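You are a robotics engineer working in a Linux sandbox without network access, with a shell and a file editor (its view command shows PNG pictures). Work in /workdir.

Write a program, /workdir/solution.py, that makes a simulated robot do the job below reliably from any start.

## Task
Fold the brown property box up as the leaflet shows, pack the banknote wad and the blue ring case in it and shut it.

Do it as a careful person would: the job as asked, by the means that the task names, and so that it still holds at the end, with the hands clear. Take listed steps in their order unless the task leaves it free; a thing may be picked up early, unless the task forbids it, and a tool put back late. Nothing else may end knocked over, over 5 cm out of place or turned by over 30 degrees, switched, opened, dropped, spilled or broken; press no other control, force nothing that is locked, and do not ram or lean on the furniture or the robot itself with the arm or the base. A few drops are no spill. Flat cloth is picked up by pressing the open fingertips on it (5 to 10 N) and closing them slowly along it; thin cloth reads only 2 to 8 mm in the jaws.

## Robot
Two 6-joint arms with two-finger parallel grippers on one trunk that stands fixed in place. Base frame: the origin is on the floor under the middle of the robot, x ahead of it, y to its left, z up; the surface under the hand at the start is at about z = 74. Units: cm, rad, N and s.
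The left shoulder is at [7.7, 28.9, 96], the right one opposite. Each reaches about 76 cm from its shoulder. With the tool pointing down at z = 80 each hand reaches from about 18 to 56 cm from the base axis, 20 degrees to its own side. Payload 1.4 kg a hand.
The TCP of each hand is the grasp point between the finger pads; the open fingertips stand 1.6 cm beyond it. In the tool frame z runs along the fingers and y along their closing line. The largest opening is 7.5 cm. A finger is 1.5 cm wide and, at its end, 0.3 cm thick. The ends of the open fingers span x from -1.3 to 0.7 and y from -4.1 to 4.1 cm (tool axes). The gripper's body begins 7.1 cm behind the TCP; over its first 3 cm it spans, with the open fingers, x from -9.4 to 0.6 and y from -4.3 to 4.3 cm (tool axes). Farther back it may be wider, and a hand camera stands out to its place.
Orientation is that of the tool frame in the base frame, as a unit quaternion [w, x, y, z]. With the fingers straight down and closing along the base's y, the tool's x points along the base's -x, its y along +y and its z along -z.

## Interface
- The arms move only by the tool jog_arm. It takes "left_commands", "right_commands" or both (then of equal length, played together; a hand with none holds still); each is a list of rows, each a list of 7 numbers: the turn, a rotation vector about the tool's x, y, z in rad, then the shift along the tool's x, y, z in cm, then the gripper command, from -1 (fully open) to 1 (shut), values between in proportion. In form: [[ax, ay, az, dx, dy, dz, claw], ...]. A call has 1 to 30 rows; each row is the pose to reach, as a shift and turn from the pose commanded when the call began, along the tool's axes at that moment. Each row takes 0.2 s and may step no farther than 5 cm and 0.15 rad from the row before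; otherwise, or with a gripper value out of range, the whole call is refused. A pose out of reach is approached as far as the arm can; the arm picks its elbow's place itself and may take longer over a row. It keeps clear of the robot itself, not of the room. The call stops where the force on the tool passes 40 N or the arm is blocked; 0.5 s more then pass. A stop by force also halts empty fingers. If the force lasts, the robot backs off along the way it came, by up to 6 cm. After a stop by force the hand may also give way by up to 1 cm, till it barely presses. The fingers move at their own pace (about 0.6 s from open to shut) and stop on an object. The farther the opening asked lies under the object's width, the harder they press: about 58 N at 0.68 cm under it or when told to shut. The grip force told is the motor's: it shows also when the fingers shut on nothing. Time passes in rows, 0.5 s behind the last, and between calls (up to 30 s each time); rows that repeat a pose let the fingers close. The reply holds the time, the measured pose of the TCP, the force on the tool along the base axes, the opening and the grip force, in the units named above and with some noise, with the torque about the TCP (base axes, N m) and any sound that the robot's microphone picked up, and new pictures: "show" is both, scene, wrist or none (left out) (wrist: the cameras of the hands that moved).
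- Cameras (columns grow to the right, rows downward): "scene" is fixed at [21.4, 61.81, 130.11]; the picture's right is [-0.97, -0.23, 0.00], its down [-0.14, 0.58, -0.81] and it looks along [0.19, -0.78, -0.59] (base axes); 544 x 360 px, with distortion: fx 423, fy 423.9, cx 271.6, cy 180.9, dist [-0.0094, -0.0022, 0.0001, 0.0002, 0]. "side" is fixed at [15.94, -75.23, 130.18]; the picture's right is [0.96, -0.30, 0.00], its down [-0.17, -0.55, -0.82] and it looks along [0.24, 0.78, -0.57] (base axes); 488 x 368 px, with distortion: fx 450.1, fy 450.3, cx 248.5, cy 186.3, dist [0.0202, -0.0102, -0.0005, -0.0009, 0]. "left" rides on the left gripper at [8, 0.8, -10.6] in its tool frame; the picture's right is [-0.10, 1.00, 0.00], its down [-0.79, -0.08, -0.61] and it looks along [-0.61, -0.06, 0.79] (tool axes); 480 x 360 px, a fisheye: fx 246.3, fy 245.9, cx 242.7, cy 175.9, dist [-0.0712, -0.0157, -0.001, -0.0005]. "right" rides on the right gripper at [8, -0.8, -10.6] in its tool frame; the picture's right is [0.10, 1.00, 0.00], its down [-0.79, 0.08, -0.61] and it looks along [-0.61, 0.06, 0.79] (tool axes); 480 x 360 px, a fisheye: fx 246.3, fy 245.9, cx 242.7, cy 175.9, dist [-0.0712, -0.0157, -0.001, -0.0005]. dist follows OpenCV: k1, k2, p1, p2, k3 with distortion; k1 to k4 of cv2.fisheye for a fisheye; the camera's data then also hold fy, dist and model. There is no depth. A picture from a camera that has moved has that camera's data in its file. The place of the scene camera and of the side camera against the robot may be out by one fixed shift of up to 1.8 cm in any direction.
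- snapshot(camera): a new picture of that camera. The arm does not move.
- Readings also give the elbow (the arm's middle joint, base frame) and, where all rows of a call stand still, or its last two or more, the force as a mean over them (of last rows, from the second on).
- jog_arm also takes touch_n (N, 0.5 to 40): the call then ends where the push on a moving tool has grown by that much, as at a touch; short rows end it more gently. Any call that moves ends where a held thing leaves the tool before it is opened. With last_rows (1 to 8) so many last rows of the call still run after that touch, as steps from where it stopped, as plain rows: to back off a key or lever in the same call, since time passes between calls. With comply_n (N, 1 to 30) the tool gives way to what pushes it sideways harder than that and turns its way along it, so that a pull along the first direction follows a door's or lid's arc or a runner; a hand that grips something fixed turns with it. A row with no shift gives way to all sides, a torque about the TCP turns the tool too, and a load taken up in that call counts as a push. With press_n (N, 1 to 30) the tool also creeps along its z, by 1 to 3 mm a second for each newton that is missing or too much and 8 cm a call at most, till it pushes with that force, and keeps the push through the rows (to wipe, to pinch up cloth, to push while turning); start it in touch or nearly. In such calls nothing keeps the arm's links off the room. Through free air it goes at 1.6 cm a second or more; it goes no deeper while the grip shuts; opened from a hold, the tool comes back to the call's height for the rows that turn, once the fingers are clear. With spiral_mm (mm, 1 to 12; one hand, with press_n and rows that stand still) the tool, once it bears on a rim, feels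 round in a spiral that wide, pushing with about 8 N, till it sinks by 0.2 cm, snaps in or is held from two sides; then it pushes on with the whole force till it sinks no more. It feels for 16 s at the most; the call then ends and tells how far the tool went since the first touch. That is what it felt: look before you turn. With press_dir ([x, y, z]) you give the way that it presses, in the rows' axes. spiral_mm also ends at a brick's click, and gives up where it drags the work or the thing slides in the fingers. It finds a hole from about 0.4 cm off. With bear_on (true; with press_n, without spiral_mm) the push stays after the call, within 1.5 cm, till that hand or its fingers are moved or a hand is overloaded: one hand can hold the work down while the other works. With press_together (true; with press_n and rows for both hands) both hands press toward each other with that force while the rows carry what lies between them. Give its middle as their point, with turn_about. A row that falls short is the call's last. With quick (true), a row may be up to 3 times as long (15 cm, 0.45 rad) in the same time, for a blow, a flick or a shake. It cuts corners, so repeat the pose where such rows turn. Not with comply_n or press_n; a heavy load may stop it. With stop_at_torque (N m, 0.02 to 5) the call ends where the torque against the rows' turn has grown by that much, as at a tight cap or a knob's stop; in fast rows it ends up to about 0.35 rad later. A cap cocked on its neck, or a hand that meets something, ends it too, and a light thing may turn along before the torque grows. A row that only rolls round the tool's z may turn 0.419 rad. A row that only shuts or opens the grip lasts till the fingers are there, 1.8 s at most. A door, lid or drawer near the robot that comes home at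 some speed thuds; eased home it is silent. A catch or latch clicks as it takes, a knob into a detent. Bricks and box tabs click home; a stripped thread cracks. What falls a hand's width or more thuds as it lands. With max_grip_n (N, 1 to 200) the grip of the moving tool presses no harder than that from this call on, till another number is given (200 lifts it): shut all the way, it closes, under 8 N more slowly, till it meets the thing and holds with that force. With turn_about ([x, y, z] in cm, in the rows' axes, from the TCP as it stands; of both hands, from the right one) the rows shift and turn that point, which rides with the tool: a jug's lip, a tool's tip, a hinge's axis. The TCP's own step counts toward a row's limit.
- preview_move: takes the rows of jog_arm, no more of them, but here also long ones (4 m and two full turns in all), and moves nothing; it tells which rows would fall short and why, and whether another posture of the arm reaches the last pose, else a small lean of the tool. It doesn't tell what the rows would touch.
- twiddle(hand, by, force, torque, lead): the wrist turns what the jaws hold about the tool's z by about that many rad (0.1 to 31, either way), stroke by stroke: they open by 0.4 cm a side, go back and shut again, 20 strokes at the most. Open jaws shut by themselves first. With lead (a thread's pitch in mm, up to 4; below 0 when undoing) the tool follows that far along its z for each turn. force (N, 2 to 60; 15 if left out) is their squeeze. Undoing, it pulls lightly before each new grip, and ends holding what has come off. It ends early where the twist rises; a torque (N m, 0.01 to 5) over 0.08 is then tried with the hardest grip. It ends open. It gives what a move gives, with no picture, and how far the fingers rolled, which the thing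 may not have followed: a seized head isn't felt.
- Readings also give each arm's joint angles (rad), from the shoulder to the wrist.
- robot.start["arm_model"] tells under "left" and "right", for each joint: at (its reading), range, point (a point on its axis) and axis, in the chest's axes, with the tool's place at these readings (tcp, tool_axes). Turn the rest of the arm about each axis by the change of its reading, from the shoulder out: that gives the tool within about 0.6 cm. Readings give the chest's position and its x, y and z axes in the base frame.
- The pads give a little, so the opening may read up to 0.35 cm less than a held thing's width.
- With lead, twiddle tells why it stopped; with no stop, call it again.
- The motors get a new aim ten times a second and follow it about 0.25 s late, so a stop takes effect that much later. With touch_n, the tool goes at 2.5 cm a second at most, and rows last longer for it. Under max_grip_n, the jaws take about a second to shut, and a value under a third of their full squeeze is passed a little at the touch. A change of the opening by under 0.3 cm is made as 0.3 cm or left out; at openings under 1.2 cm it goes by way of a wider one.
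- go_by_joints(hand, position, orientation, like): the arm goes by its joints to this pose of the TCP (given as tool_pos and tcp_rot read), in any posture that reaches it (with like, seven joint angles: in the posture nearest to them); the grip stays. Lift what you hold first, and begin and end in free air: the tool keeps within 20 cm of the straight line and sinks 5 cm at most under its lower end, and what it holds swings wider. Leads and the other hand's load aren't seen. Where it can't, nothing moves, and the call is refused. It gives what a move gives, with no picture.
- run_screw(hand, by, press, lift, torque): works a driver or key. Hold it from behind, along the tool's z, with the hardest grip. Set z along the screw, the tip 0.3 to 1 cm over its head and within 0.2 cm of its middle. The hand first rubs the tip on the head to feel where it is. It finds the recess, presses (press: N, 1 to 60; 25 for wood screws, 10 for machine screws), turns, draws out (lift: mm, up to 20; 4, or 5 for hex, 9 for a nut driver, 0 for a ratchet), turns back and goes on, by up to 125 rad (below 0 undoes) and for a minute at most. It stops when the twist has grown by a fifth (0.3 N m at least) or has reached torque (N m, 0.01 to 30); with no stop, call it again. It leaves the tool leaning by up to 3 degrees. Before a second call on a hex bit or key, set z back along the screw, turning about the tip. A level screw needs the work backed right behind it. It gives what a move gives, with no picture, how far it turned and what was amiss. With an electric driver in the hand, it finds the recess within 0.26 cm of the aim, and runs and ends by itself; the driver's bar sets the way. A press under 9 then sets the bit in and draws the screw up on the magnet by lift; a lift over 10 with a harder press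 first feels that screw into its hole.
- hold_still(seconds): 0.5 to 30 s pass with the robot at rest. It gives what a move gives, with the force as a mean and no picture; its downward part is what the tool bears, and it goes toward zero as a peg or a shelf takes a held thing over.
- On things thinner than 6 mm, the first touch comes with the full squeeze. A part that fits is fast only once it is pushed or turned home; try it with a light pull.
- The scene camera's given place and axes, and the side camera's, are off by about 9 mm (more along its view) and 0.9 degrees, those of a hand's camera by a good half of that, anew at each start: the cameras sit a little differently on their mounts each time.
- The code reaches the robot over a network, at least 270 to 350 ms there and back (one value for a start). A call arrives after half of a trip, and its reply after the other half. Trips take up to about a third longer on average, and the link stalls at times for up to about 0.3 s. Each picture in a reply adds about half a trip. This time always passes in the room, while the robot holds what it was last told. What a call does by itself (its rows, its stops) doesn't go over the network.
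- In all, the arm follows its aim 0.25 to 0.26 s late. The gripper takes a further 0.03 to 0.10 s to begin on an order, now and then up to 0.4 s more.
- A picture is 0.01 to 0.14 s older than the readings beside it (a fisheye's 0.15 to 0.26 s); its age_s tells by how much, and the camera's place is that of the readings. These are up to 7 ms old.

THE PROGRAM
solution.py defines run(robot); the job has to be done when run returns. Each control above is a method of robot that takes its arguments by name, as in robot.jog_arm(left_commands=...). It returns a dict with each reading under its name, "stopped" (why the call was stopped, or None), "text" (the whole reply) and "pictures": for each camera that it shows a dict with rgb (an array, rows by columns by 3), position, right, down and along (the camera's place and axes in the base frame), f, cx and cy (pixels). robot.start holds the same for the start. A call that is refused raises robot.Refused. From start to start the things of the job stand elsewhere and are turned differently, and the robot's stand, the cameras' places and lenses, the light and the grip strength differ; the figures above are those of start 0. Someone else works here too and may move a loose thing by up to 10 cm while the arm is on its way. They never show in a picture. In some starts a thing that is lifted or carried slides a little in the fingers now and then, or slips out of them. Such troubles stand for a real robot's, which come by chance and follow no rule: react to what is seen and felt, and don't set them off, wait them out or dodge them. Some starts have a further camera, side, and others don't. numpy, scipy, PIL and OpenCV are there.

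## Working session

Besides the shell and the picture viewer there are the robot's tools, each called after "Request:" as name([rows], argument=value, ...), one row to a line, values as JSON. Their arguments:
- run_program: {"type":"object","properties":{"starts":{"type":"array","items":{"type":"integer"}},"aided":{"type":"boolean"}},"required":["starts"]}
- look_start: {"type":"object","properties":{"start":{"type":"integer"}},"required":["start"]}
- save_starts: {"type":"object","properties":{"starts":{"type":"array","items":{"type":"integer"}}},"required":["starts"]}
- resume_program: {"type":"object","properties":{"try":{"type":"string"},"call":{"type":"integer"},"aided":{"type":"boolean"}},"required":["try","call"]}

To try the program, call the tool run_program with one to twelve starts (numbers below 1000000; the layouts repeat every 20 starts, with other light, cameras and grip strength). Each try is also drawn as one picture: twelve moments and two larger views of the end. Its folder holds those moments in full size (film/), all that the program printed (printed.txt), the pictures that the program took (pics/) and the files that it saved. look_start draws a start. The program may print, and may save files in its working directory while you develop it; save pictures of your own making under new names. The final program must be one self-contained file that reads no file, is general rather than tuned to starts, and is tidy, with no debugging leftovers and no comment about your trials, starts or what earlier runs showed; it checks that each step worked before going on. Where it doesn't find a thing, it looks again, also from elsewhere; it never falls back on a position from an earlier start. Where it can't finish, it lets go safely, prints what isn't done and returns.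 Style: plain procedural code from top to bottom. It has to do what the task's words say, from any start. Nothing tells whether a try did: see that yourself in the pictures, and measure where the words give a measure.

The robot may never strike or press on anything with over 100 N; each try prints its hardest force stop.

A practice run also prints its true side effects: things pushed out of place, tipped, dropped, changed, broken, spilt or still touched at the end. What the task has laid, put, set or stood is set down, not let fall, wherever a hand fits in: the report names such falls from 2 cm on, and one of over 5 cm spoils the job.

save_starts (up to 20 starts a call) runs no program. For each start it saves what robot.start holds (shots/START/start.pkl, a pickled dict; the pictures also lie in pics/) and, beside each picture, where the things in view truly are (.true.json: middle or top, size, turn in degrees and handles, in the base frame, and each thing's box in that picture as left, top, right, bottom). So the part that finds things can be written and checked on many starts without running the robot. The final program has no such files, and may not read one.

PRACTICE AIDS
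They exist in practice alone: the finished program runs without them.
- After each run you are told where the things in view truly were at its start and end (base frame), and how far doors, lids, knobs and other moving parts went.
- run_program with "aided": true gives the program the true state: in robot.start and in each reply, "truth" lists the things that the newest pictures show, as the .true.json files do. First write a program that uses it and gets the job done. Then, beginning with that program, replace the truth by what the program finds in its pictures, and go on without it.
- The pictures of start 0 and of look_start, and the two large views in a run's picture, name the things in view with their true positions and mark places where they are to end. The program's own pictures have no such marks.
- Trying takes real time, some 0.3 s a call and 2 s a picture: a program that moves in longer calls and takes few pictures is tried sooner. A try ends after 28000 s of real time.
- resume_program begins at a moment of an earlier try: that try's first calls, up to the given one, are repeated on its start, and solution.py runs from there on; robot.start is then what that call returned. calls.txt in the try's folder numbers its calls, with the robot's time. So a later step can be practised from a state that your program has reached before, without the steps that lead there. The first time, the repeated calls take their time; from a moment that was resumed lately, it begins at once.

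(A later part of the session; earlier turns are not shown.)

```bash
cd /workdir && cat src/d_steps.py
```

```text
# ---------------------------------------------------------------- hand poses

def grip(h, camera, lean, pitch=0.0, yaw=0.0):
    """Fingers down with the camera 'in' (over the box), 'out' or 'near' (toward the robot); then the hand
    leans out to its own side, is pitched toward the robot and yawed toward it, all in degrees."""
    s = SIDE[h]
    R = aim(-EZ, {'in': -s * EY, 'out': s * EY, 'near': -EX}[camera])
    leaning, pitching = turn(EX, -s * lean), turn(EY, -pitch)
    return turn(EZ, s * yaw) @ (leaning @ pitching if camera == 'near' else pitching @ leaning) @ R


def spot(h, u, v, z):
    """A point of the box frame, with v counted toward the hand's own side."""
    return np.array([u, SIDE[h] * v, z], float)


def wanted(h):
    """The hand's last waypoint in the box frame: point, orientation, opening."""
    p, R, gap, _ = S['want'][h]
    return apply(inv(S['box']), p), S['box'][:3, :3].T @ R, gap


def anchor(h):
    """Goes on from where the fingertips have really got to."""
    S['want'][h] = (apply(S['box'], tip(h)),) + S['want'][h][1:]
    return tip(h)


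def pin(h, u, v, R, gap=0, force=18, above=3):
    """Holds the card down on the table with the fingertips."""
    p = spot(h, u, v, CARD)
    travel(h, at(p + above * EZ, R, gap))
    go({h: landing(p, R, gap, force)}, step=2)


def rise(*hands, height=7):
    ways = {}
    for h in hands:
        p, R, gap = wanted(h)
        ways[h] = [at(p, R, gap), at(p + 0.5 * EZ, R, gap), at(p + height * EZ, R, gap)]
    go(ways, step=2, rest=0)


# ---------------------------------------------------------------- laying the blank out

# Fingertip point, way of the fingers and side of the camera, for the left hand.
STUDY = np.array([[(2, 8, 15), (0.1, -0.1, -1), (-0.3, 1, 0)],
                  [(6, 0, 11), (0.45, -0.1, -1), (-1, 0, 0)],
                  [(3, 2, 7), (0.1, -0.8, -1), (-1, 0, 0)],
                  [(6, 10, 7), (0.3, -1, -0.9), (-0.3, -1, 0)],
                  [(-6, 3, 7), (-0.25, -0.3, -1), (0, 1, 0)],
                  [(8, 4, 7), (0.5, -0.4, -1), (0.3, 1, 0)],
                  [(0, 15, 7), (0.0, 0.2, -1), (-1, 0, 0)]])


def drag_blank(goal):
    """Brings the blank to where both hands can work on it."""
    for _ in range(3):
        off = place_of(inv(goal) @ S['box'])
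        if np.hypot(*off[:2]) < 1.2 and abs(off[2]) < 3:
            return
        points = {h: spot(h, 1, 11, CARD) for h in HANDS}
        turns = {h: S['box'][:3, :3].T @ grip(h, 'out', 25, yaw=40) for h in HANDS}
        swing({h: [at(points[h] + 7 * EZ, turns[h])] for h in HANDS}, rest=0)
        go({h: landing(points[h], turns[h], 0, 5) for h in HANDS}, step=2)
        slide(goal, 5)
        S['places'].append(place_of(goal))
        rise(*HANDS)
        swing({h: [at(spot(h, 2, 12, 14), grip(h, 'out', 10, yaw=20), OPEN)] for h in HANDS}, rest=2)
        if not any([add_view(view, rough=True) for view in look(*HANDS)]):
            raise Failed('the flat box was lost from view')
        calibrate()
    raise Failed('the flat box could not be slid into reach')


# ---------------------------------------------------------------- folding

def catch_edge(h, R, edge, inward, force):
    """Sets the shut fingertips on the table beside an edge of the card and pushes against that edge."""
    outside = edge - 1.1 * inward
    travel(h, at(outside + 2.5 * EZ, R))
    go({h: landing(outside, R, 0, 3)})
    p = anchor(h)
    go({h: [at(p, R, 0, -EZ), at(p + 0.8 * inward, R, 0, 2 * inward - EZ)]}, step=0.3)
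    for push in (3, force):
        if np.linalg.norm(anchor(h) - edge) > 2:
            return None
        go(braced(h, [at(tip(h), R, 0, push * inward - 2 * EZ)]))
    return anchor(h)


def raise_back(h):
    """Pushes the back wall over almost flat, from where it springs back upright."""
    def point(a, r):
        return at(lid_point(h, a, r, 6.5), grip(h, 'near', np.interp(a, [15, 40, 90, 145], [70, 78, 75, 62]), np.interp(a, [35, 90], [20, 0])))
    o = OTHER[h]
    pin(o, 0, 16.5, grip(o, 'out', 41), 7, 18)
    travel(h, at(spot(h, 17, 14, 1.8), grip(h, 'near', 70, 20)))
    go({h: [point(9, 12)]}); rep('under', h)
    for a, r in ((25, 11), (45, 9.5), (65, 8), (90, 7), (120, 5.5), (145, 4.5), (160, 4.2), (170, 4.2)):
        go({h: [point(a, r)]}); rep(f'f [{a}]')
    p, R, _ = wanted(h)
    go({h: [at(p, R, 0, -3 * EZ)]}); rep('press', h)
    go({h: [at(lid_point(h, a, r, 6.5), R) for a, r in ((160, 4.2), (120, 4.2), (90, 4.2), (60, 4.2), (30, 5.5))]}, step=0.6)
    go({h: [at(spot(h, 10, 16, 4), R)]}, step=2)
    see_box('scene', 'side', h, o)
    expect('back', 65, 95)
    flatten_wing(h)


def lowest(R):
    """How far the shut fingertips reach under the point between them."""
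    return max(-0.6 * R[2, 0], 0.5 * R[2, 0]) + 0.27 * abs(R[2, 1])


def landing(p, R, gap, force):
    """Waypoints that set the fingertips down on the point p, and only then press."""
    p = p + (lowest(R) - 0.2) * EZ
    return [at(p + EZ, R, gap), at(p + 0.4 * EZ, R, gap), at(p, R, gap), at(p, R, gap), at(p, R, gap, -force * EZ)]


def slide(goal, force):
    """Slides the box to its goal under the fingertips of both hands, which press on it."""
    start, end = place_of(S['box']), place_of(goal)
    held = {h: anchor(h) for h in HANDS}
    pulls = {h: force * (0.5 * unit(apply(goal, p) - apply(S['box'], p)) - EZ) for h, p in held.items()}
    places = [on_table(*(start + s * (end - start))) for s in (0, 0.25, 0.5, 0.75, 1)]
    go({h: [(apply(B, held[h]), S['want'][h][1], 0.0, pulls[h]) for B in places] for h in HANDS})
    S['box'] = goal
    for _ in range(4):
        lags = {h: goal[:3, :3] @ (held[h] - tip(h)) * [1, 1, 0] for h in HANDS}
        rep(f'lags {lags}')
        if max(np.linalg.norm(lag) for lag in lags.values()) < 0.25:
            break
        go({h: [(S['want'][h][0] + lags[h],) + S['want'][h][1:]] for h in HANDS})
    go({h: [at(tip(h), wanted(h)[1], 0, -force * EZ)] for h in HANDS}, rest=0)


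def braced(h, points):
    """Ways for both hands, by which the holding hand pushes back as hard as this one pushes."""
    p, R, gap, push = S['want'][OTHER[h]]
    return {h: points, OTHER[h]: [(p, R, gap, push * EZ - 0.7 * point[3] * [1, 1, 0]) for point in points]}


def follow(h, points, limit=3.0):
    """Pushes along the waypoints, aiming beyond each by what the fingertips fell short before."""
    lead, before = np.zeros(3), wanted(h)[0]
    for p, *rest in points:
        for _ in range(5):
            go({h: [at(p + lead, *rest)]})
            short = p - tip(h)
            rep(f'f {p} err {tip(h) - p} g{gap_of(h)}/{S["now"][h+"_finger_force"]} F{felt(h).round(1)}')
            lead = lead + 0.7 * short
            lead *= min(1, limit / np.linalg.norm(lead))
            if np.linalg.norm(felt(h)) > 14:
                raise Failed('the card jammed')
            if short @ unit(p - before) < 0.45:
                break
        before = p


def fold_ear(h, end):
    """end is 1 for the back ear, -1 for the front one."""
    name = 'back' if end > 0 else 'front'
    crease = spot(h, end * (DEEP + 0.2), EAR, 2.0 if end > 0 else 1.6)
    first = S['fold'][f'{h} {name} ear'] - 30

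    def point(a, more=0):
        if end > 0:
            R = grip(h, 'near', *(np.interp(a, [20, 90, 140], ends) for ends in ((60, 55, 42), (0, 5, 35), (0, 25, 42))))
        else:
            R = grip(h, 'out', np.interp(a, [40, 150], [35, 40]), np.interp(a, [40, 150], [8, -10]))
        r = np.interp(a, [40, 90], [3.6, 3.3]) + more
        return crease + r * spot(h, -end * np.sin(np.radians(a)), np.cos(np.radians(a)), 0), R
    travel(h, at(*point(first, 2)))
    go({h: [at(*point(a)) for a in (first, -30, -10, 15) if a >= first]})
    follow(h, [point(a) for a in (40, 65, 90, 115, 135, 150, 162, 168)], 2)
    look('scene', 'side', h)
    go({h: [at(*point(a)) for a in (140, 110, 80, 60)] + [at(*point(50, 2.5))]})
    see_box(h)
    expect(f'{h} {name} ear', 80, 110)


def side_point(h, centre, radius, a):
    return spot(h, 0, centre[0] + radius * np.cos(np.radians(a)), centre[1] + radius * np.sin(np.radians(a)))


def jaws(h, inner, outer):
    """The waypoint that puts the two fingertips at these places (v, z)."""
    (v, z), (dv, dz) = np.add(inner, outer) / 2, np.subtract(outer, inner)
    return spot(h, -1.5, v, z), grip(h, 'near', np.degrees(np.arctan2(-dz, dv)), 16), np.hypot(dv, dz)


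def roll_side(h):
    o = OTHER[h]
    R = grip(h, 'near', 70, 0)
    if S['fold']['back'] < 82:
        travel(h, at(spot(h, 10, 12, 4), R))
        go({h: [at(spot(h, u, 6.5, 4), R) for u in (8, 5.3)]}); rep('nudged', h)
        go({h: [at(spot(h, 8, 6.5, 4), R), at(spot(h, 10, 14, 4), R)]}, step=0.6); rep('left')
    R = grip(h, 'near', 55, 28)
    travel(h, at(spot(h, 0, 22, 1.5), R))
    held = wanted(o)
    tilted = S['box'] @ hinge(spot(o, 0, WIDE, 0), SIDE[h] * EX, np.radians(8))
    go({o: [at(*held, -2 * EZ), at(*held, -2 * EZ, base=tilted)]}); rep('tilted', o)
    go({h: [at(spot(h, 0, 20, 0.6), R), at(spot(h, 0, 16.5, 0.6), R), at(spot(h, 0, 16.5, 2), R)]}); rep('under', h)
    go({o: [at(*held, -2 * EZ), at(*held, -12 * EZ)]}); rep('down', o)
    go({h: [at(*jaws(h, *pair)) for pair in [((15.8, 3.2), (16.3, 2.4)), ((14, 5.4), (15.5, 2.7)), ((11.8, 7), (13.8, 3)),
                                             ((9.5, 7.6), (11.8, 3)), ((8.2, 7.9), (10.4, 3))]]}); rep('up', h)
    follow(h, [jaws(h, *pair) for pair in [((6.8, 7.9), (9.2, 3)), ((5.8, 7.1), (8.8, 3)), ((5.3, 6), (8.7, 3)), ((5.2, 4.8), (8.7, 3)), ((5.4, 3.8), (8.7, 2.8)),
                                         ((5.9, 2.9), (8.7, 2.5)), ((6.5, 2.2), (8.7, 2.1))]], 4)


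def seat_tab(h):
    """Squeezes the rolled wall lightly and rocks it: one way lifts its tab over the floor, the other draws it into its slot."""
    def show(t): rep(f'{t} {S["now"][h+"_finger_force"]}', h)
    S['heard'] = ''
    go({h: [in_wall(h, 7.9, -7, 2.8)]})
    go({h: [in_wall(h, 7.9, -7, 0)]}, rest=5, max_grip_n=8); show('shut')
    for _ in range(3):
        go({h: [in_wall(h, 8.1, 3, 0)]}, step=0.3); show('out')
        go({h: [in_wall(h, 8.35, 0, 0), in_wall(h, 8.5, -4, 0, 6), in_wall(h, 8.6, -9, 0, 10)]}, step=0.3, rest=2); show('in')
        if 'click' in S['heard']:
            go({h: [in_wall(h, 8.35, 0, gap, z=z) for gap, z in ((0, 1.1), (3, 1.1), (3, 1.1), (3, 7))] + [in_wall(h, 16, 20, 3, z=9)]}, max_grip_n=200)
            see_box('scene', 'side', *HANDS)
            return
    raise Failed(f'the {h} wall did not click home')


def expect(name, low, high):
    if not low <= S['fold'][name] <= high:
        raise Failed(f'{name} {S["fold"][name]}')


def flatten_wing(h):
    lid = panel_poses(S['fold'])['lid']

    def point(a, r, gap):
        Q = lid[:3, :3] @ turn(EY, 90) @ turn(SIDE[h] * EZ, a)
        return at(apply(lid, spot(h, 15, WING, 0)) + Q @ spot(h, 0, r, 0), Q @ grip(h, 'out', 30), gap)
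    bent = S['fold'][h + ' wing']
    travel(h, point(bent, 6, 4))
    go({h: [point(bent, 2.7, 4), point(bent, 2.7, 0)]}, rest=2); rep('pinched')
    go({h: [point(a, 2.7, 0) for a in (0, -15)]}); rep('turned')
    go({h: [point(a, 2.7, 0) for a in (-27,)]}); rep('turned')
    go({h: [point(-15, 2.7, 0), point(-5, 2.7, 0), point(-5, 2.7, 4), point(-5, 2.7, 4), point(-5, 7, 4)]})
    see_box(h)
    expect(h + ' wing', -20, 8)


def pry_wing(h):
    """Bends a wing of the lid up off the table, by pushing on its edge and lifting that by friction."""
    o = OTHER[h]
    edge, inward = spot(h, 15.7, 12, 0), spot(h, 0, -1, 0)
    travel(h, home(h))
    pin(o, 14.5, 5, grip(o, 'out', 40, 10), 6, 16)
    see_box()
    for _ in range(8):
        p = catch_edge(h, grip(h, 'near', -3, 20), edge, inward, 6)
        go({h: [at(p + z * EZ, grip(h, 'near', lean, 20), 0, 6 * inward + lift * EZ)
                for lean, z, lift in ((8, 0.1, -0.5), (14, 1.0, 0.7), (20, 1.7, 0.5))]}, step=0.4)
        holding = felt(h) @ inward > 1.5
        rep(f'pry {p - edge} {tip(h) - p} {felt(h)}')
        R = wanted(h)[1]
        go(braced(h, [at(tip(h), R), at(edge - 2 * inward + 2.5 * EZ, R)]))
        if holding:
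            break
    rise(o, height=3)
    see_box('scene', 'side', h, o)
    expect(h + ' wing', 12, 45)


def lid_point(h, a, r, v):
    return spot(h, DEEP, v, 0) + turn(-EY, a) @ [r, 0, 0]


def lift_lid(h):
    """Takes the raised wing in the jaws and lifts the lid by it, so that the back crease breaks."""
    def point(lid, gap, reach=2.8, bent=27):
        T = panel_poses({**S['fold'], 'back': lid, 'lid': 0, h + ' wing': bent})[h + ' wing']
        return at(apply(T, spot(h, 15.6, WING + reach, CARD / 2)), turn(-EY, lid) @ grip(h, 'near', 62, 5), gap)
    o = OTHER[h]
    pin(o, -1, 4, grip(o, 'out', 40, 5), 4, 16)
    R = grip(h, 'near', 62, 5)
    travel(h, at(spot(h, 15.6, 14, 2.5), R, 2.6))
    go({h: [at(spot(h, 15.6, v, 1.4), R, gap) for v, gap in ((12.5, 2.6), (9.9, 2.6))]}); rep('round', h)
    go({h: [point(0, 0)]}, rest=3); rep('pinched', h)
    go({h: [point(a, 0) for a in (15, 30, 45, 62)]}); rep('up', h)
    go({h: [point(45, 0), point(28, 0), point(28, 3), point(28, 3), point(28, 3, 7)]})
    rise(o, height=3)
    see_box('scene', 'side', h, o)
    expect('back', 18, 60)


def on_front(h, angle, gap, tilt=0, reach=2.4, push=0):
    """The waypoint with the jaws round the front wall, which stands at this angle to the table while the floor
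    is tilted up about the back crease."""
    crease = DEEP * EX + turn(EY, tilt) @ spot(h, -2 * DEEP, 4, CARD / 2)
    return at(crease + turn(EY, angle) @ [-reach, 0, 0], grip(h, 'out', 35, 90 - angle), gap, -push * EZ)


def raise_front(h):
    """Tips the box on its back, takes the front wall that then stands up, and bends it while setting the box down."""
    o = OTHER[h]
    R = grip(o, 'out', 35, 20)
    travel(h, home(h))
    travel(o, at(lid_point(o, 110, 11, 5), R))
    go({o: [at(lid_point(o, a, 11, 5), R) for a in (90, 70, 50, 30)]}, step=0.6, rest=4)
    travel(o, at(spot(o, 12, 18, 10), grip(o, 'out', 30), OPEN))
    see_box('scene', 'side', o)
    tilt = S['fold']['floor']
    travel(h, on_front(h, tilt, 6, tilt, 8))
    look(h)
    go({h: [on_front(h, tilt, 6, tilt), on_front(h, tilt, 0, tilt)]}, rest=3); rep('pinched', h)
    go({h: [on_front(h, 62, 0, 62), on_front(h, 62, 0, 62, push=4), on_front(h, 90, 0, 50, push=4)]}); rep('bent', h)
    go({h: [on_front(h, 90, 0, a, push=2) for a in (35, 17, 0)]})
    S['box'] = on_table(37, 0, 0)
    go({h: [on_front(h, 85, 0, push=1), on_front(h, 80, 0), on_front(h, 80, 0, push=12)]}); rep('down', h)
    see_box('scene', 'side', h, o)


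def hold_front(h, angle):
    """Takes the front wall in the jaws, stands it at the angle and holds the box down by it."""
    now = S['fold']['front']
    travel(h, on_front(h, now, 4.5, reach=7.5))
    look(h)
    go({h: [on_front(h, now, 4.5), on_front(h, now, 0)]}, rest=3); rep('pinched', h)
    o = OTHER[h]
    if S['want'][o][3].any():
        go({o: [on_front(o, now, 0), on_front(o, now, 3), on_front(o, now, 3), on_front(o, now, 3, reach=8)]})
    go({h: [on_front(h, (now + angle) / 2, 0), on_front(h, angle, 0), on_front(h, angle, 0, push=12)]})
    see_box('scene', 'side', h, o)


def on_lid(h, angle, gap, out=0, push=0):
    """The waypoint with the jaws round the lid and one of its wings, or so far out from there."""
    R = grip(h, 'out', 60, angle - 90)
    return at(lid_point(h, angle, 9, 7) - out * R[:, 2], R, gap, -push * EZ)


def let_go(h, gap=3, out=7):
    p, R, shut = wanted(h)
    go({h: [at(p, R, shut), at(p, R, gap), at(p, R, gap), at(p - out * R[:, 2], R, gap)]}, step=1.5)


def fold_back_ear(h):
    o = OTHER[h]
    now = S['fold']['back']
    travel(o, on_lid(o, now, 5, 8))
    go({o: [on_lid(o, now, 5), on_lid(o, now, 0)]}, rest=3); rep('pinched', o)
    if gap_of(h) > 3:
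        rise(h, height=3)
    else:
        let_go(h)
    go({o: [on_lid(o, 84, 0), on_lid(o, 84, 0, push=10)]})
    see_box('scene', 'side', h, o)
    fold_ear(h, 1)
    if h == 'left':
        let_go(o)
        see_box('scene', 'side', h, o)


def in_wall(h, v, lean, gap, push=0, z=1.1):
    """The waypoint with the jaws round a side wall."""
    return at(spot(h, -1.5, v, z), grip(h, 'near', lean, 16), gap, -push * EZ)


def pack(h):
    t = TRUTH[{'left': 'banknote wad', 'right': 'blue ring case'}[h]]
    note(t)
    R = grip(h, 'near', 0, 33)
    base = max((on_table(*(np.array(t['centre'][:2]) + S['gauge'][:2]), t['yaw'] + 90 + k) for k in range(0, 360, 180 if h == 'left' else 90)),
               key=lambda B: posture(h, at([0, 0, 7], R, OPEN, base=B))[1])
    travel(h, at([0, 0, 7], R, OPEN, base=base), rest=2)
    look(h)
    go({h: [at([0, 0, 0.6], R, OPEN, base=base)]})
    go({h: [at([0, 0, 0.6], R, 0, base=base)]}, rest=5, max_grip_n=20); rep('grip', h)
    go({h: [at([0, 0, 9], R, 0, base=base)]}, step=2)
    v = {'left': 2.9, 'right': 3.3}[h]
    travel(h, at(spot(h, -1, 19, 8), R, 0))
    go({h: [at(spot(h, -1, v, 7), R, 0), at(spot(h, 0, v, 7), R, 0)]}, step=2, rest=2)
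    look(h)
    go({h: [at(spot(h, 0, v, 0.8), R, 0)]}); rep('down', h)
    gap = gap_of(h) + 0.9
    go({h: [at(spot(h, 0, v, 0.8), R, gap)]}, rest=3, max_grip_n=200)
    go({h: [at(spot(h, 0, v, 9), R, gap)]}, step=2)
    see_box('scene', 'side', h)
    travel(h, home(h))


def round_flap(h, flap, a, behind, beyond=0, push=0, fold=None):
    """The waypoint with one finger behind the lid and the other behind a flap of it that is folded by a degrees."""
    along, across = turn(EZ, a)[:2] @ [beyond + (3.6 if flap == 'tuck' else 2.9), -0.3, 0]
    front, rear = across, min(across, -behind)
    lid = panel_poses({**S['fold'], **(fold or {})})['lid']
    if flap == 'tuck':
        p, lean = spot(h, DEEP + HIGH + LID + 0.2 + along, 3.5, (front + rear) / 2), 35
        way = turn(-EY, a) @ EZ
    else:
        p, lean = spot(h, DEEP + HIGH + 4.7, WING + 0.1 + along, (front + rear) / 2), 65
        way = turn(SIDE[h] * EX, a) @ EZ
    return apply(lid, p), lid[:3, :3] @ turn(EY, 90) @ grip(h, 'out', lean), front - rear, push * lid[:3, :3] @ way


def clamp_flap(h, flap):
    """Folds a flap flat against the lid and keeps both in the jaws."""
    first, stiff = S['fold'][flap] - 25, 4.5 if flap == 'tuck' else 2
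    travel(h, at(*round_flap(h, flap, first / 2, 0, 3.5)))
    go({h: [at(*round_flap(h, flap, a, 1)) for a in (first, 5)]})
    follow(h, [round_flap(h, flap, a, np.interp(a, [100, 140], [1, 0.1]), push=stiff * np.interp(a, [45, 110], [1, 0.5]))
               for a in (30, 45, 60, 75, 90, 112, 135, 155)], 4)
    go({h: [at(*round_flap(h, flap, 178, 0)[:2])]}, rest=5, max_grip_n=20); rep('clamped', h)


def fold_tuck(h):
    o = OTHER[h]
    now = S['fold']['back']
    travel(o, on_lid(o, now, 5, 8))
    go({o: [on_lid(o, now, 5), on_lid(o, now, 0)]}, rest=3); rep('pinched', o)
    go({o: [on_lid(o, now, 0, push=10)]})
    see_box('scene', 'side', h, o)
    clamp_flap(h, 'tuck')
    go({h: [at(*round_flap(h, 'tuck', a, 1)) for a in (165, 135, 110, 85, 60)] + [at(*round_flap(h, 'tuck', 30, 1, 2))]}, max_grip_n=200)
    see_box('scene', 'side', h, o)


def fold_wings(h):
    o = OTHER[h]
    clamp_flap(h, h + ' wing')
    go({h: [at(*wanted(h), -10 * EZ)]})
    let_go(o)
    see_box('scene', 'side', h, o)
    clamp_flap(o, o + ' wing')
    for lid in (10, 25, 38, 46):
        go({k: [at(*round_flap(k, 'wing', 178, 0, fold={'back': 90, 'lid': lid})[:2], 0, -3 * EZ)] for k in HANDS}); rep(f'lid {lid}', *HANDS)
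    see_box('scene', 'side', h, o)


def round_corner(h, lid, tuck, off=0.0):
    """The waypoint with one finger on the lid and the other on the tuck flap, or so far off each."""
    poses = panel_poses({**S['fold'], 'back': 90, 'lid': lid, 'tuck': tuck})
    far = apply(poses['lid'], spot(h, DEEP + HIGH + 7, 3, -0.2 - off))
    near = apply(poses['tuck'], spot(h, DEEP + HIGH + LID + 2, 3, -off))
    du, _, dz = far - near
    return (far + near) / 2, grip(h, 'out', 25, np.degrees(np.arctan2(dz, du))), np.hypot(du, dz)


def shut_lid(h):
    o = OTHER[h]
    let_go(h, 1.8)
    see_box('scene', 'side', h, o)
    lid = S['fold']['lid'] + S['fold']['back'] - 90
    p, R, gap = round_corner(h, lid, S['fold']['tuck'], 1.5)
    travel(h, at(p - 4 * R[:, 2], R, gap))
    go({h: [at(p, R, gap), at(*round_corner(h, lid, 110))]}, max_grip_n=200); rep('corner', h)
    let_go(o, 1.8)
    see_box('scene', 'side', h, o)
    follow(h, [round_corner(h, a, 116) for a in (52, 58, 64, 71)], 2)
    travel(o, on_top(o, 71, 3))
    see_box('scene', 'side', h, o)
    go({o: [on_top(o, 71), on_top(o, 76, push=3)]}, rest=2); rep('held', o)
    let_go(h, 6, 5); rep('left')
    for a, f in ((84, 3), (90, 4), (90, 12), (90, 20)):
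        go({o: [on_top(o, a, push=f)]}, rest=2); rep(f'shut {a} {f}', o)
    rise(o, height=5)
    see_box('scene', 'side', h, o)
    for h in HANDS:
        travel(h, home(h))
    S['now'] = S['robot'].hold_still(seconds=5)
    see_box('scene', 'side', h, o)


def on_top(h, lid, above=0.0, push=0):
    """The waypoint with the shut fingertips on the lid, which is shut by so many degrees."""
    p = apply(panel_poses({**S['fold'], 'back': 90, 'lid': lid})['lid'], spot(h, DEEP + HIGH + 7, 4, -0.3 - above))
    return at(p, grip(h, 'out', 32, 5), 0, -push * EZ)
```

```bash
cd /workdir && cat src/a_arm.py src/b_move.py
```

```text
"""Folds a roll-end mailer box, packs the banknote wad and the ring case in it and shuts it.

Lengths are in cm. The box frame has its origin under the middle of the box's floor, with u (x) toward
the lid, v (y) to the left and z up.
"""
import re
from itertools import product

import cv2
import numpy as np
from scipy.ndimage import map_coordinates
from scipy.optimize import least_squares
from scipy.spatial.distance import cdist
from scipy.spatial.transform import Rotation

EX, EY, EZ = np.eye(3)
HANDS = ('left', 'right')
SIDE = {'left': 1.0, 'right': -1.0}
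OTHER = {'left': 'right', 'right': 'left'}
TABLE = 74.0

# All that is known of the robot and the box; filled in by begin().
S = {}


class Failed(Exception):
    """A step could not be done."""


# ---------------------------------------------------------------- geometry

def unit(v):
    v = np.asarray(v, float)
    return v / (np.linalg.norm(v, axis=-1, keepdims=True) + 1e-12)


def rot(v):
    return cv2.Rodrigues(np.asarray(v, float))[0]


def rotvec(R):
    return Rotation.from_matrix(R).as_rotvec()


def turn(axis, deg):
    return rot(np.asarray(axis, float) * np.radians(deg))


def frame(R=np.eye(3), p=(0, 0, 0)):
    T = np.eye(4)
    T[:3, :3] = R
    T[:3, 3] = p
    return T


def inv(T):
    return frame(T[:3, :3].T, -T[:3, :3].T @ T[:3, 3])


def apply(T, P):
    return np.asarray(P, float) @ T[:3, :3].T + T[:3, 3]


def hinge(point, axis, rad):
    R = rot(np.asarray(axis, float) * rad)
    return frame(R, np.asarray(point, float) - R @ np.asarray(point, float))


def nudge(x):
    """A small motion given as three angles in degrees and a shift."""
    return frame(rot(np.radians(x[:3])), x[3:6])


def on_table(x, y, deg):
    return frame(turn(EZ, deg), [x, y, TABLE])


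def place_of(T):
    return np.array([T[0, 3], T[1, 3], np.degrees(np.arctan2(T[1, 0], T[0, 0]))])


def corners(xs, ys, zs):
    return np.array([(x, y, z) for x in xs for y in ys for z in zs], float)


# ---------------------------------------------------------------- arms

LIVE = [0, 1, 3, 4, 5, 6]  # the joints that can move
TIP = 1.6  # from the TCP to the fingertips
OPEN = 7.5
# Sections of a finger: tool z, tool x of its flared edge, thickness.
FINGER = [(1.6, -0.5, 0.3), (0.3, -1.3, 0.52), (-1.5, -2.5, 0.95), (-4.5, -5.5, 2.15), (-6.3, -9.4, 2.35)]


# Balls round the left hand (tool frame and radius), by which the robot keeps it off itself.
BALLS = np.array([[8.76, 0.86, -11.8, 1.33], [4.51, 0.3, -13.75, 0.8], [-0.8, 3, -7.6, 1.1], [-0.8, -3, -7.6, 1.1],
                  [-8.7, 3.3, -7.8, 0.8], [-8.7, -3.3, -7.8, 0.8], [-4.06, 0, -13.1, 2.55], [-1.8, 0, -4.4, 1.9],
                  [-0.2, 0, -0.9, 0.9], [-4.46, 0, -17.3, 3.5]])
SHELF = np.array([[-20, -60, 79.8], [16.7, 60, 86.1]])  # the plate that carries the arms


def load_arm(start, h):
    m = start['arm_model'][h]
    chest = np.array(start['chest position'])
    axes = Rotation.from_matrix(np.array(m['tool_axes']).T).as_matrix()
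    return dict(at=np.array(m['at'])[LIVE], range=np.array(m['range'])[LIVE], axis=unit(m['axis'])[LIVE],
                point=np.array(m['point'])[LIVE] + chest, tool=frame(axes, np.array(m['tcp']) + chest))


def chain(h, q):
    """The TCP's pose, its Jacobian and a point on each joint's axis."""
    arm = S['arm'][h]
    T = np.eye(4)
    points, axes = np.empty((6, 3)), np.empty((6, 3))
    for i in range(6):
        points[i], axes[i] = apply(T, arm['point'][i]), T[:3, :3] @ arm['axis'][i]
        T = T @ hinge(arm['point'][i], arm['axis'][i], q[i] - arm['at'][i])
    T = T @ arm['tool']
    return T, np.vstack([np.cross(axes, T[:3, 3] - points).T, axes.T]), points


def fk(h, q):
    return chain(h, q)[0]


def ik(h, T, q=None):
    """Joint angles for a TCP pose, and whether they reach it."""
    arm = S['arm'][h]
    if q is None:
        wrist = apply(T, [-4.4, 0, -16.6]) - arm['point'][0]
        bearing = np.arctan2(wrist[1], wrist[0])
        local = rot(-bearing * EZ) @ T[:3, :3]
        n = np.cross(local[:, 2], EY)
        roll = np.arctan2(local[:, 1] @ n, -local[:, 0] @ n)
        q = [-SIDE[h] * bearing, 0.8, 1.4, 0.7, 1.57, -SIDE[h] * roll]
    q = np.array(q, float)
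    for _ in range(40):
        F, J, _ = chain(h, q)
        error = np.r_[T[:3, 3] - F[:3, 3], 20 * rotvec(T[:3, :3] @ F[:3, :3].T)]
        if np.linalg.norm(error) < 2e-3:
            return q, True
        J[3:] *= 20
        step = np.linalg.solve(J.T @ J + 0.05 * np.eye(6), J.T @ error)
        q += step * min(1.0, 0.4 / np.abs(step).max())
        q[2] = max(q[2], 0.02)
    return q, False


def hand_pieces(h, gap):
    """The hand as convex pieces in the tool frame: fingers, body, motor, camera."""
    pieces = []
    for s in (1, -1):
        cuts = [corners((x, 0.6), (s * gap / 2, s * (gap / 2 + t)), (z,)) for z, x, t in FINGER]
        pieces += [np.vstack(pair) for pair in zip(cuts, cuts[1:])]
    return pieces + [corners((-9.4, 0.6), (-4.5, 4.5), (-10.1, -6.3)), corners((-7.6, -1.2), (-3.2, 3.2), (-20, -10.1)),
                     corners((7, 10.5), SIDE[h] * 0.8 + np.array([-1.6, 1.6]), (-13.5, -10))]


def balls(h, q):
    """Centres and radii of balls round the hand (the first nine), the wrist and the forearm."""
    T, J, P = chain(h, q)
    axis = J[3:, 4] * np.sign(J[3:, 4] @ (P[4] - P[3]))
    centres = np.vstack([apply(T, BALLS[:, :3] * [1, SIDE[h], 1]), P[4] + 3 * axis, P[4] - axis, P[3],
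                         0.75 * P[3] + 0.25 * P[2], (P[3] + P[2]) / 2])
    return centres, np.r_[BALLS[:, 3], 3.7, 3.6, 5, 3.5, 3.5]


def off_block(P, low, high):
    """Distances of points from a block."""
    return np.linalg.norm(np.maximum(0, np.maximum(low - P, P - high)), axis=-1)


def off_hand(h, gap, P):
    """Distances of points (tool frame) from the hand."""
    zs, flares, thicknesses = np.array(FINGER[::-1]).T
    x, y, z = P[:, 0], np.abs(P[:, 1]) - gap / 2, np.clip(P[:, 2], zs[0], zs[-1])
    across = np.maximum(0.7 * (np.interp(z, zs, flares) - x), x - 0.6)
    through = np.maximum(-y, y - np.interp(z, zs, thicknesses))
    fingers = np.linalg.norm(np.maximum(0, [across, through, np.abs(P[:, 2] - z)]), axis=0)
    return np.min([fingers] + [off_block(P, piece.min(0), piece.max(0)) for piece in hand_pieces(h, gap)[-3:]], axis=0)


def hand_points(h, gap):
    """Points along the edges of the hand's pieces, in the tool frame."""
    return np.vstack([np.linspace(piece[i], piece[i + step], 2 + int(np.linalg.norm(piece[i + step] - piece[i]) / 2))
                      for piece in hand_pieces(h, gap) for step in (1, 2, 4) for i in range(8) if not i & step])


# ---------------------------------------------------------------- motion

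# Per joint: how far the motor and the link behind it give (rad per N m), and the lag from friction, sag and play (rad).
GIVE = 1 / np.array([80.0, 75.0, 80.0, 10.0, 11.0, 10.0])
FLEX = 1 / np.array([800.0, 800.0, 800.0, 110.0, 110.0, 110.0])
DRAG = np.array([4.0, 12.0, 8.0, 6.0, 8.0, 6.5]) / 1000
SAG = np.array([-0.5, 1.0, -4.5, 1.3, -1.3, -0.5]) / 1000
PLAY = np.array([2.5, 0, 0, 0, 0, 0]) / 1000
DETOURS = [(0, 0, 0), (0, 0, 5), (0, 7, 3), (-4, 3, 8), (0, 15, 6), (0, 8, 15)]


def read_pose(h):
    w, x, y, z = S['now'][h + '_tcp_rot']
    return frame(Rotation.from_quat([x, y, z, w]).as_matrix(), S['now'][h + '_tool_pos'])


def joints(h):
    """The joint angles as read, less the play and the flexing that the motors do not see."""
    return np.array(S['now'][h + '_joint angles'])[LIVE] - PLAY * S['way'][h] - FLEX * S['torque'][h]


def stand(h, error):
    """An arm's error is 6 joint offsets in degrees and a nudge of its foot; this is the nudge."""
    foot = S['arm'][h]['point'][0]
    return frame(p=foot) @ nudge(error[6:]) @ frame(p=-foot)


def true_pose(h, q, error=None):
    error = (error or S['error'])[h]
    return stand(h, error) @ fk(h, q + np.radians(error[:6]))


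def tool(h):
    return true_pose(h, joints(h))


def tip(h):
    """Where the point between the fingertips is, in the box frame."""
    return apply(inv(S['box']) @ tool(h), [0, 0, TIP])


def gap_of(h):
    return S['now'][h + '_finger_gap']


def aim(z, x):
    """The orientation with the fingers along z and the camera toward x."""
    z = unit(z)
    x = unit(np.asarray(x, float) - z * (z @ np.asarray(x, float)))
    return np.column_stack([x, np.cross(z, x), z])


def at(p, R, gap=0.0, push=(0, 0, 0), base=None):
    """A waypoint: fingertip point, orientation, opening and push (N), given in the box frame or in base."""
    B = S['box'] if base is None else base
    return apply(B, p), B[:3, :3] @ R, float(gap), B[:3, :3] @ np.asarray(push, float)


def tcp(point):
    p, R = point[:2]
    return frame(R, p - TIP * R[:, 2])


def waypoint(T, gap):
    return apply(T, [0, 0, TIP]), T[:3, :3], gap, np.zeros(3)


def posture(h, point, q=None):
    """The joint readings at a waypoint, and the least distance to a joint's end (negative: out of reach)."""
    q, reached = ik(h, inv(stand(h, S['error'][h])) @ tcp(point), q)
    q = q - np.radians(S['error'][h][:6])
    low, high = S['arm'][h]['range'].T
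    return q, np.minimum(q - low, high - q).min() if reached else -1.0


def reaches(h, point, room=0.04):
    return posture(h, point)[1] > room


def mix(a, b, s):
    return (a[0] + s * (b[0] - a[0]), a[1] @ rot(s * rotvec(a[1].T @ b[1])),
            a[2] + s * (b[2] - a[2]), a[3] + s * (b[3] - a[3]))


def resync(h, gap):
    S['cmd'][h] = read_pose(h)
    S['want'][h] = waypoint(tool(h), gap)


def commands(h, path):
    """The poses to command so that the soft, rubbing joints follow the path and push as it asks."""
    q, _ = posture(h, S['want'][h], joints(h))
    limits = S['arm'][h]['range']
    way = S['way'][h]
    plan = []
    for point in path:
        before, (q, room) = q, posture(h, point, q)
        if room < -0.1:
            raise Failed(f'the {h} hand cannot reach {np.round(point[0])}')
        way = np.clip(way + (q - before) / 0.002, -1, 1)
        torque = chain(h, q)[1].T @ np.r_[point[3], np.cross(TIP * point[1][:, 2], point[3])] / 100
        order = q + way * (DRAG + PLAY) + SAG + torque * (GIVE + FLEX)
        plan.append((fk(h, np.clip(order, limits[:, 0] + 0.01, limits[:, 1] - 0.01)), point[2], way, torque))
    return plan


def play(paths, **options):
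    """Moves the hands along paths of equal length."""
    plans = {h: commands(h, path) for h, path in paths.items()}
    slips = 0
    while any(plans.values()):
        plans = split_rows(plans)
        for h, plan in plans.items():
            moves = [(inv(S['cmd'][h]) @ T, gap) for T, gap, _, _ in plan[:30]]
            options[h + '_commands'] = [np.r_[rotvec(D[:3, :3]), D[:3, 3], np.clip(1 - 2 * gap / OPEN, -1, 1)].tolist()
                                        for D, gap in moves]
        S['now'] = S['robot'].jog_arm(**options)
        S['heard'] += S['now']['text']
        for h, plan in plans.items():
            S['cmd'][h], _, S['way'][h], S['torque'][h] = plan[:30][-1]
            S['want'][h] = paths[h][-1]
        if not S['now']['stopped'] and 'out of reach' not in S['now']['text']:
            plans = {h: plan[30:] for h, plan in plans.items()}
            continue
        S['adrift'] = set(HANDS)
        slips += 1
        if 'left the tool' not in S['now']['text'] or slips > 3:
            for h in HANDS:
                resync(h, S['want'][h][2])
            raise Failed('a move was cut short')
        # Card that springs out from between the fingers stops both hands; they take up their work again.
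        done = int(re.search(r'row (\d+)', S['now']['stopped'])[1]) - 1
        count = len(next(iter(plans.values()))) - done
        S['cmd'] = {h: read_pose(h) for h in HANDS}
        paths = {h: [S['want'][h]] for h in HANDS}
        plans = {h: plans[h][done:] if h in plans else commands(h, paths[h]) * count for h in HANDS}


def go(ways, step=1.0, rest=1, **options):
    """Walks each hand through its waypoints, in straight lines and in step with the other."""
    paths = {h: [] for h in ways}
    here = {h: S['want'][h] for h in ways}
    for points in zip(*ways.values()):
        goal = dict(zip(ways, points))
        rows = 1
        for h in ways:
            a, b = here[h], goal[h]
            rows = max(rows, np.linalg.norm(b[0] - a[0]) / step, abs(b[2] - a[2]) / (2 * step),
                       np.linalg.norm(rotvec(a[1].T @ b[1])) / min(0.1, 0.15 * step) + np.linalg.norm(b[3] - a[3]) / 4)
        rows = int(np.ceil(rows))
        for h in ways:
            paths[h] += [mix(here[h], goal[h], (i + 1) / rows) for i in range(rows)]
        here = goal
    return play({h: paths[h] + [here[h]] * rest for h in ways}, **options)


def swing(ways, rest=1, **options):
    """Takes each hand through free air to its waypoints, turning the joints evenly."""
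    paths = {}
    for h, points in ways.items():
        paths[h] = []
        q, _ = posture(h, S['want'][h], joints(h))
        for point in points:
            goal, room = posture(h, point)
            if room < -0.1:
                raise Failed(f'the {h} hand cannot reach {np.round(point[0])}')
            poses = [fk(h, q + s * (goal - q)) for s in np.linspace(0, 1, 7)]
            rate = max(max(np.linalg.norm(b[:3, 3] - a[:3, 3]) / 3.2, np.linalg.norm(rotvec(a[:3, :3].T @ b[:3, :3])) / 0.1)
                       for a, b in zip(poses, poses[1:]))
            for s in np.linspace(0, 1, int(6 * rate) + 2)[1:]:
                paths[h].append(waypoint(true_pose(h, q + s * (goal - q)), point[2]))
            q = goal
    count = max(map(len, paths.values())) + rest
    return play({h: path + path[-1:] * (count - len(path)) for h, path in paths.items()}, **options)


def home(h):
    return at([29, SIDE[h] * 31, TABLE + 15], aim(-EZ, [-0.7, SIDE[h], 0]), OPEN, base=np.eye(4))


def begin(robot):
    start = robot.start
    S.clear()
    S.update(robot=robot, now=start, heard='', cmd={}, want={}, adrift=set(), views=[], places=[], tips={}, bright={},
             arm={h: load_arm(start, h) for h in HANDS}, way={h: np.zeros(6) for h in HANDS},
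             torque={h: np.zeros(6) for h in HANDS},
             error={h: np.zeros(12) for h in HANDS}, slip={name: np.zeros(6) for name in start['pictures']},
             fold={name: 0.0 for name in PANELS})
    S['mount'] = {h: inv(read_pose(h)) @ given_pose(start['pictures'][h]) for h in HANDS}
    for h in HANDS:
        resync(h, gap_of(h))


def split_rows(plans):
    """Puts rows in between wherever one would be longer than the robot allows."""
    rows = {h: [] for h in plans}
    here = dict(S['cmd'])
    for row in zip(*plans.values()):
        moves = [inv(here[h]) @ order[0] for h, order in zip(plans, row)]
        parts = 1 + int(max(max(np.linalg.norm(D[:3, 3]) / 4.8, np.linalg.norm(rotvec(D[:3, :3])) / 0.14) for D in moves))
        for h, order, D in zip(plans, row, moves):
            rows[h] += [(here[h] @ frame(rot(s * rotvec(D[:3, :3])), s * D[:3, 3]),) + order[1:]
                        for s in np.arange(1, parts + 1) / parts]
            here[h] = order[0]
    return rows


def felt(h):
    """The force (N, box frame) with which the fingertips push, from how far the joints lag their orders."""
    read = np.array(S['now'][h + '_joint angles'])[LIVE]
    lag = ik(h, S['cmd'][h], read)[0] - ik(h, read_pose(h), read)[0] - SAG - S['way'][h] * DRAG
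    T, J, _ = chain(h, read)
    arms = (J[:3] + np.cross(J[3:].T, TIP * T[:3, 2]).T).T / 100
    return S['box'][:3, :3].T @ np.linalg.lstsq(arms * (GIVE / DRAG)[:, None], lag / DRAG, rcond=None)[0]


def clearances(h, q, gap, things, other):
    """How far the hand and arm keep from the other arm, the robot's plate, the table and each cloud of points."""
    centres, radii = balls(h, q)
    T, pieces = true_pose(h, q), np.array(hand_pieces(h, gap))
    wrist = apply(stand(h, S['error'][h]), centres[9:])
    return np.array([(cdist(centres, other[0]) - radii[:, None] - other[1]).min(),
                     (off_block(centres, *SHELF) - radii).min(),
                     min(apply(T, pieces)[..., 2].min(), (wrist[:, 2] - radii[9:]).min()) - TABLE]
                    + [min(off_hand(h, gap, apply(inv(T), cloud)).min(), (cdist(cloud, wrist) - radii[9:]).min())
                       for cloud in things])


def travel(h, goal, rest=0):
    """Takes a hand through free air to a waypoint, round the other arm and the things on the table."""
    o = OTHER[h]
    here, things, other = S['want'][h], [apply(tool(o), hand_points(o, gap_of(o))), obstacles()], balls(o, joints(o))
    ends = [clearances(h, posture(h, point)[0], point[2], things, other) for point in (here, goal)]
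    need = np.minimum(np.minimum(*ends), 2.0) - 0.3
    routes = []
    for first, second in sorted(product(DETOURS, repeat=2), key=lambda pair: np.linalg.norm(pair, axis=1).sum()):
        route = [(p + np.multiply(shift, [1, SIDE[h], 1]), R, gap, np.zeros(3))
                 for (p, R, gap, _), shift in ((here, first), (goal, second)) if any(shift)] + [goal]
        if all(reaches(h, point, 0) for point in route[:-1]):
            stops = [np.r_[posture(h, point)[0], point[2]] for point in [here] + route]
            spare = min((clearances(h, q, b[6], things, other) - need).min()
                        for a, b in zip(stops, stops[1:]) for q in np.linspace(a[:6], b[:6], 3 + int(np.abs(b - a)[:6].max() / 0.1)))
            routes.append((spare, route))
            if spare >= 0:
                break
    spare, route = max(routes, key=lambda option: option[0])
    if spare < 0: note('tight route', h, spare, need)
    if spare < -1.5:
        raise Failed(f'the {h} hand has no clear way')
    swing({h: route}, rest=rest)
    if h in S['adrift']:
        x, y, z, w = Rotation.from_matrix(S['cmd'][h][:3, :3]).as_quat().tolist()
        S['now'] = S['robot'].go_by_joints(hand=h, position=S['cmd'][h][:3, 3].tolist(), orientation=[w, x, y, z],
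                                           like=list(S['now'][h + '_joint angles']))
        S['adrift'].remove(h)
```

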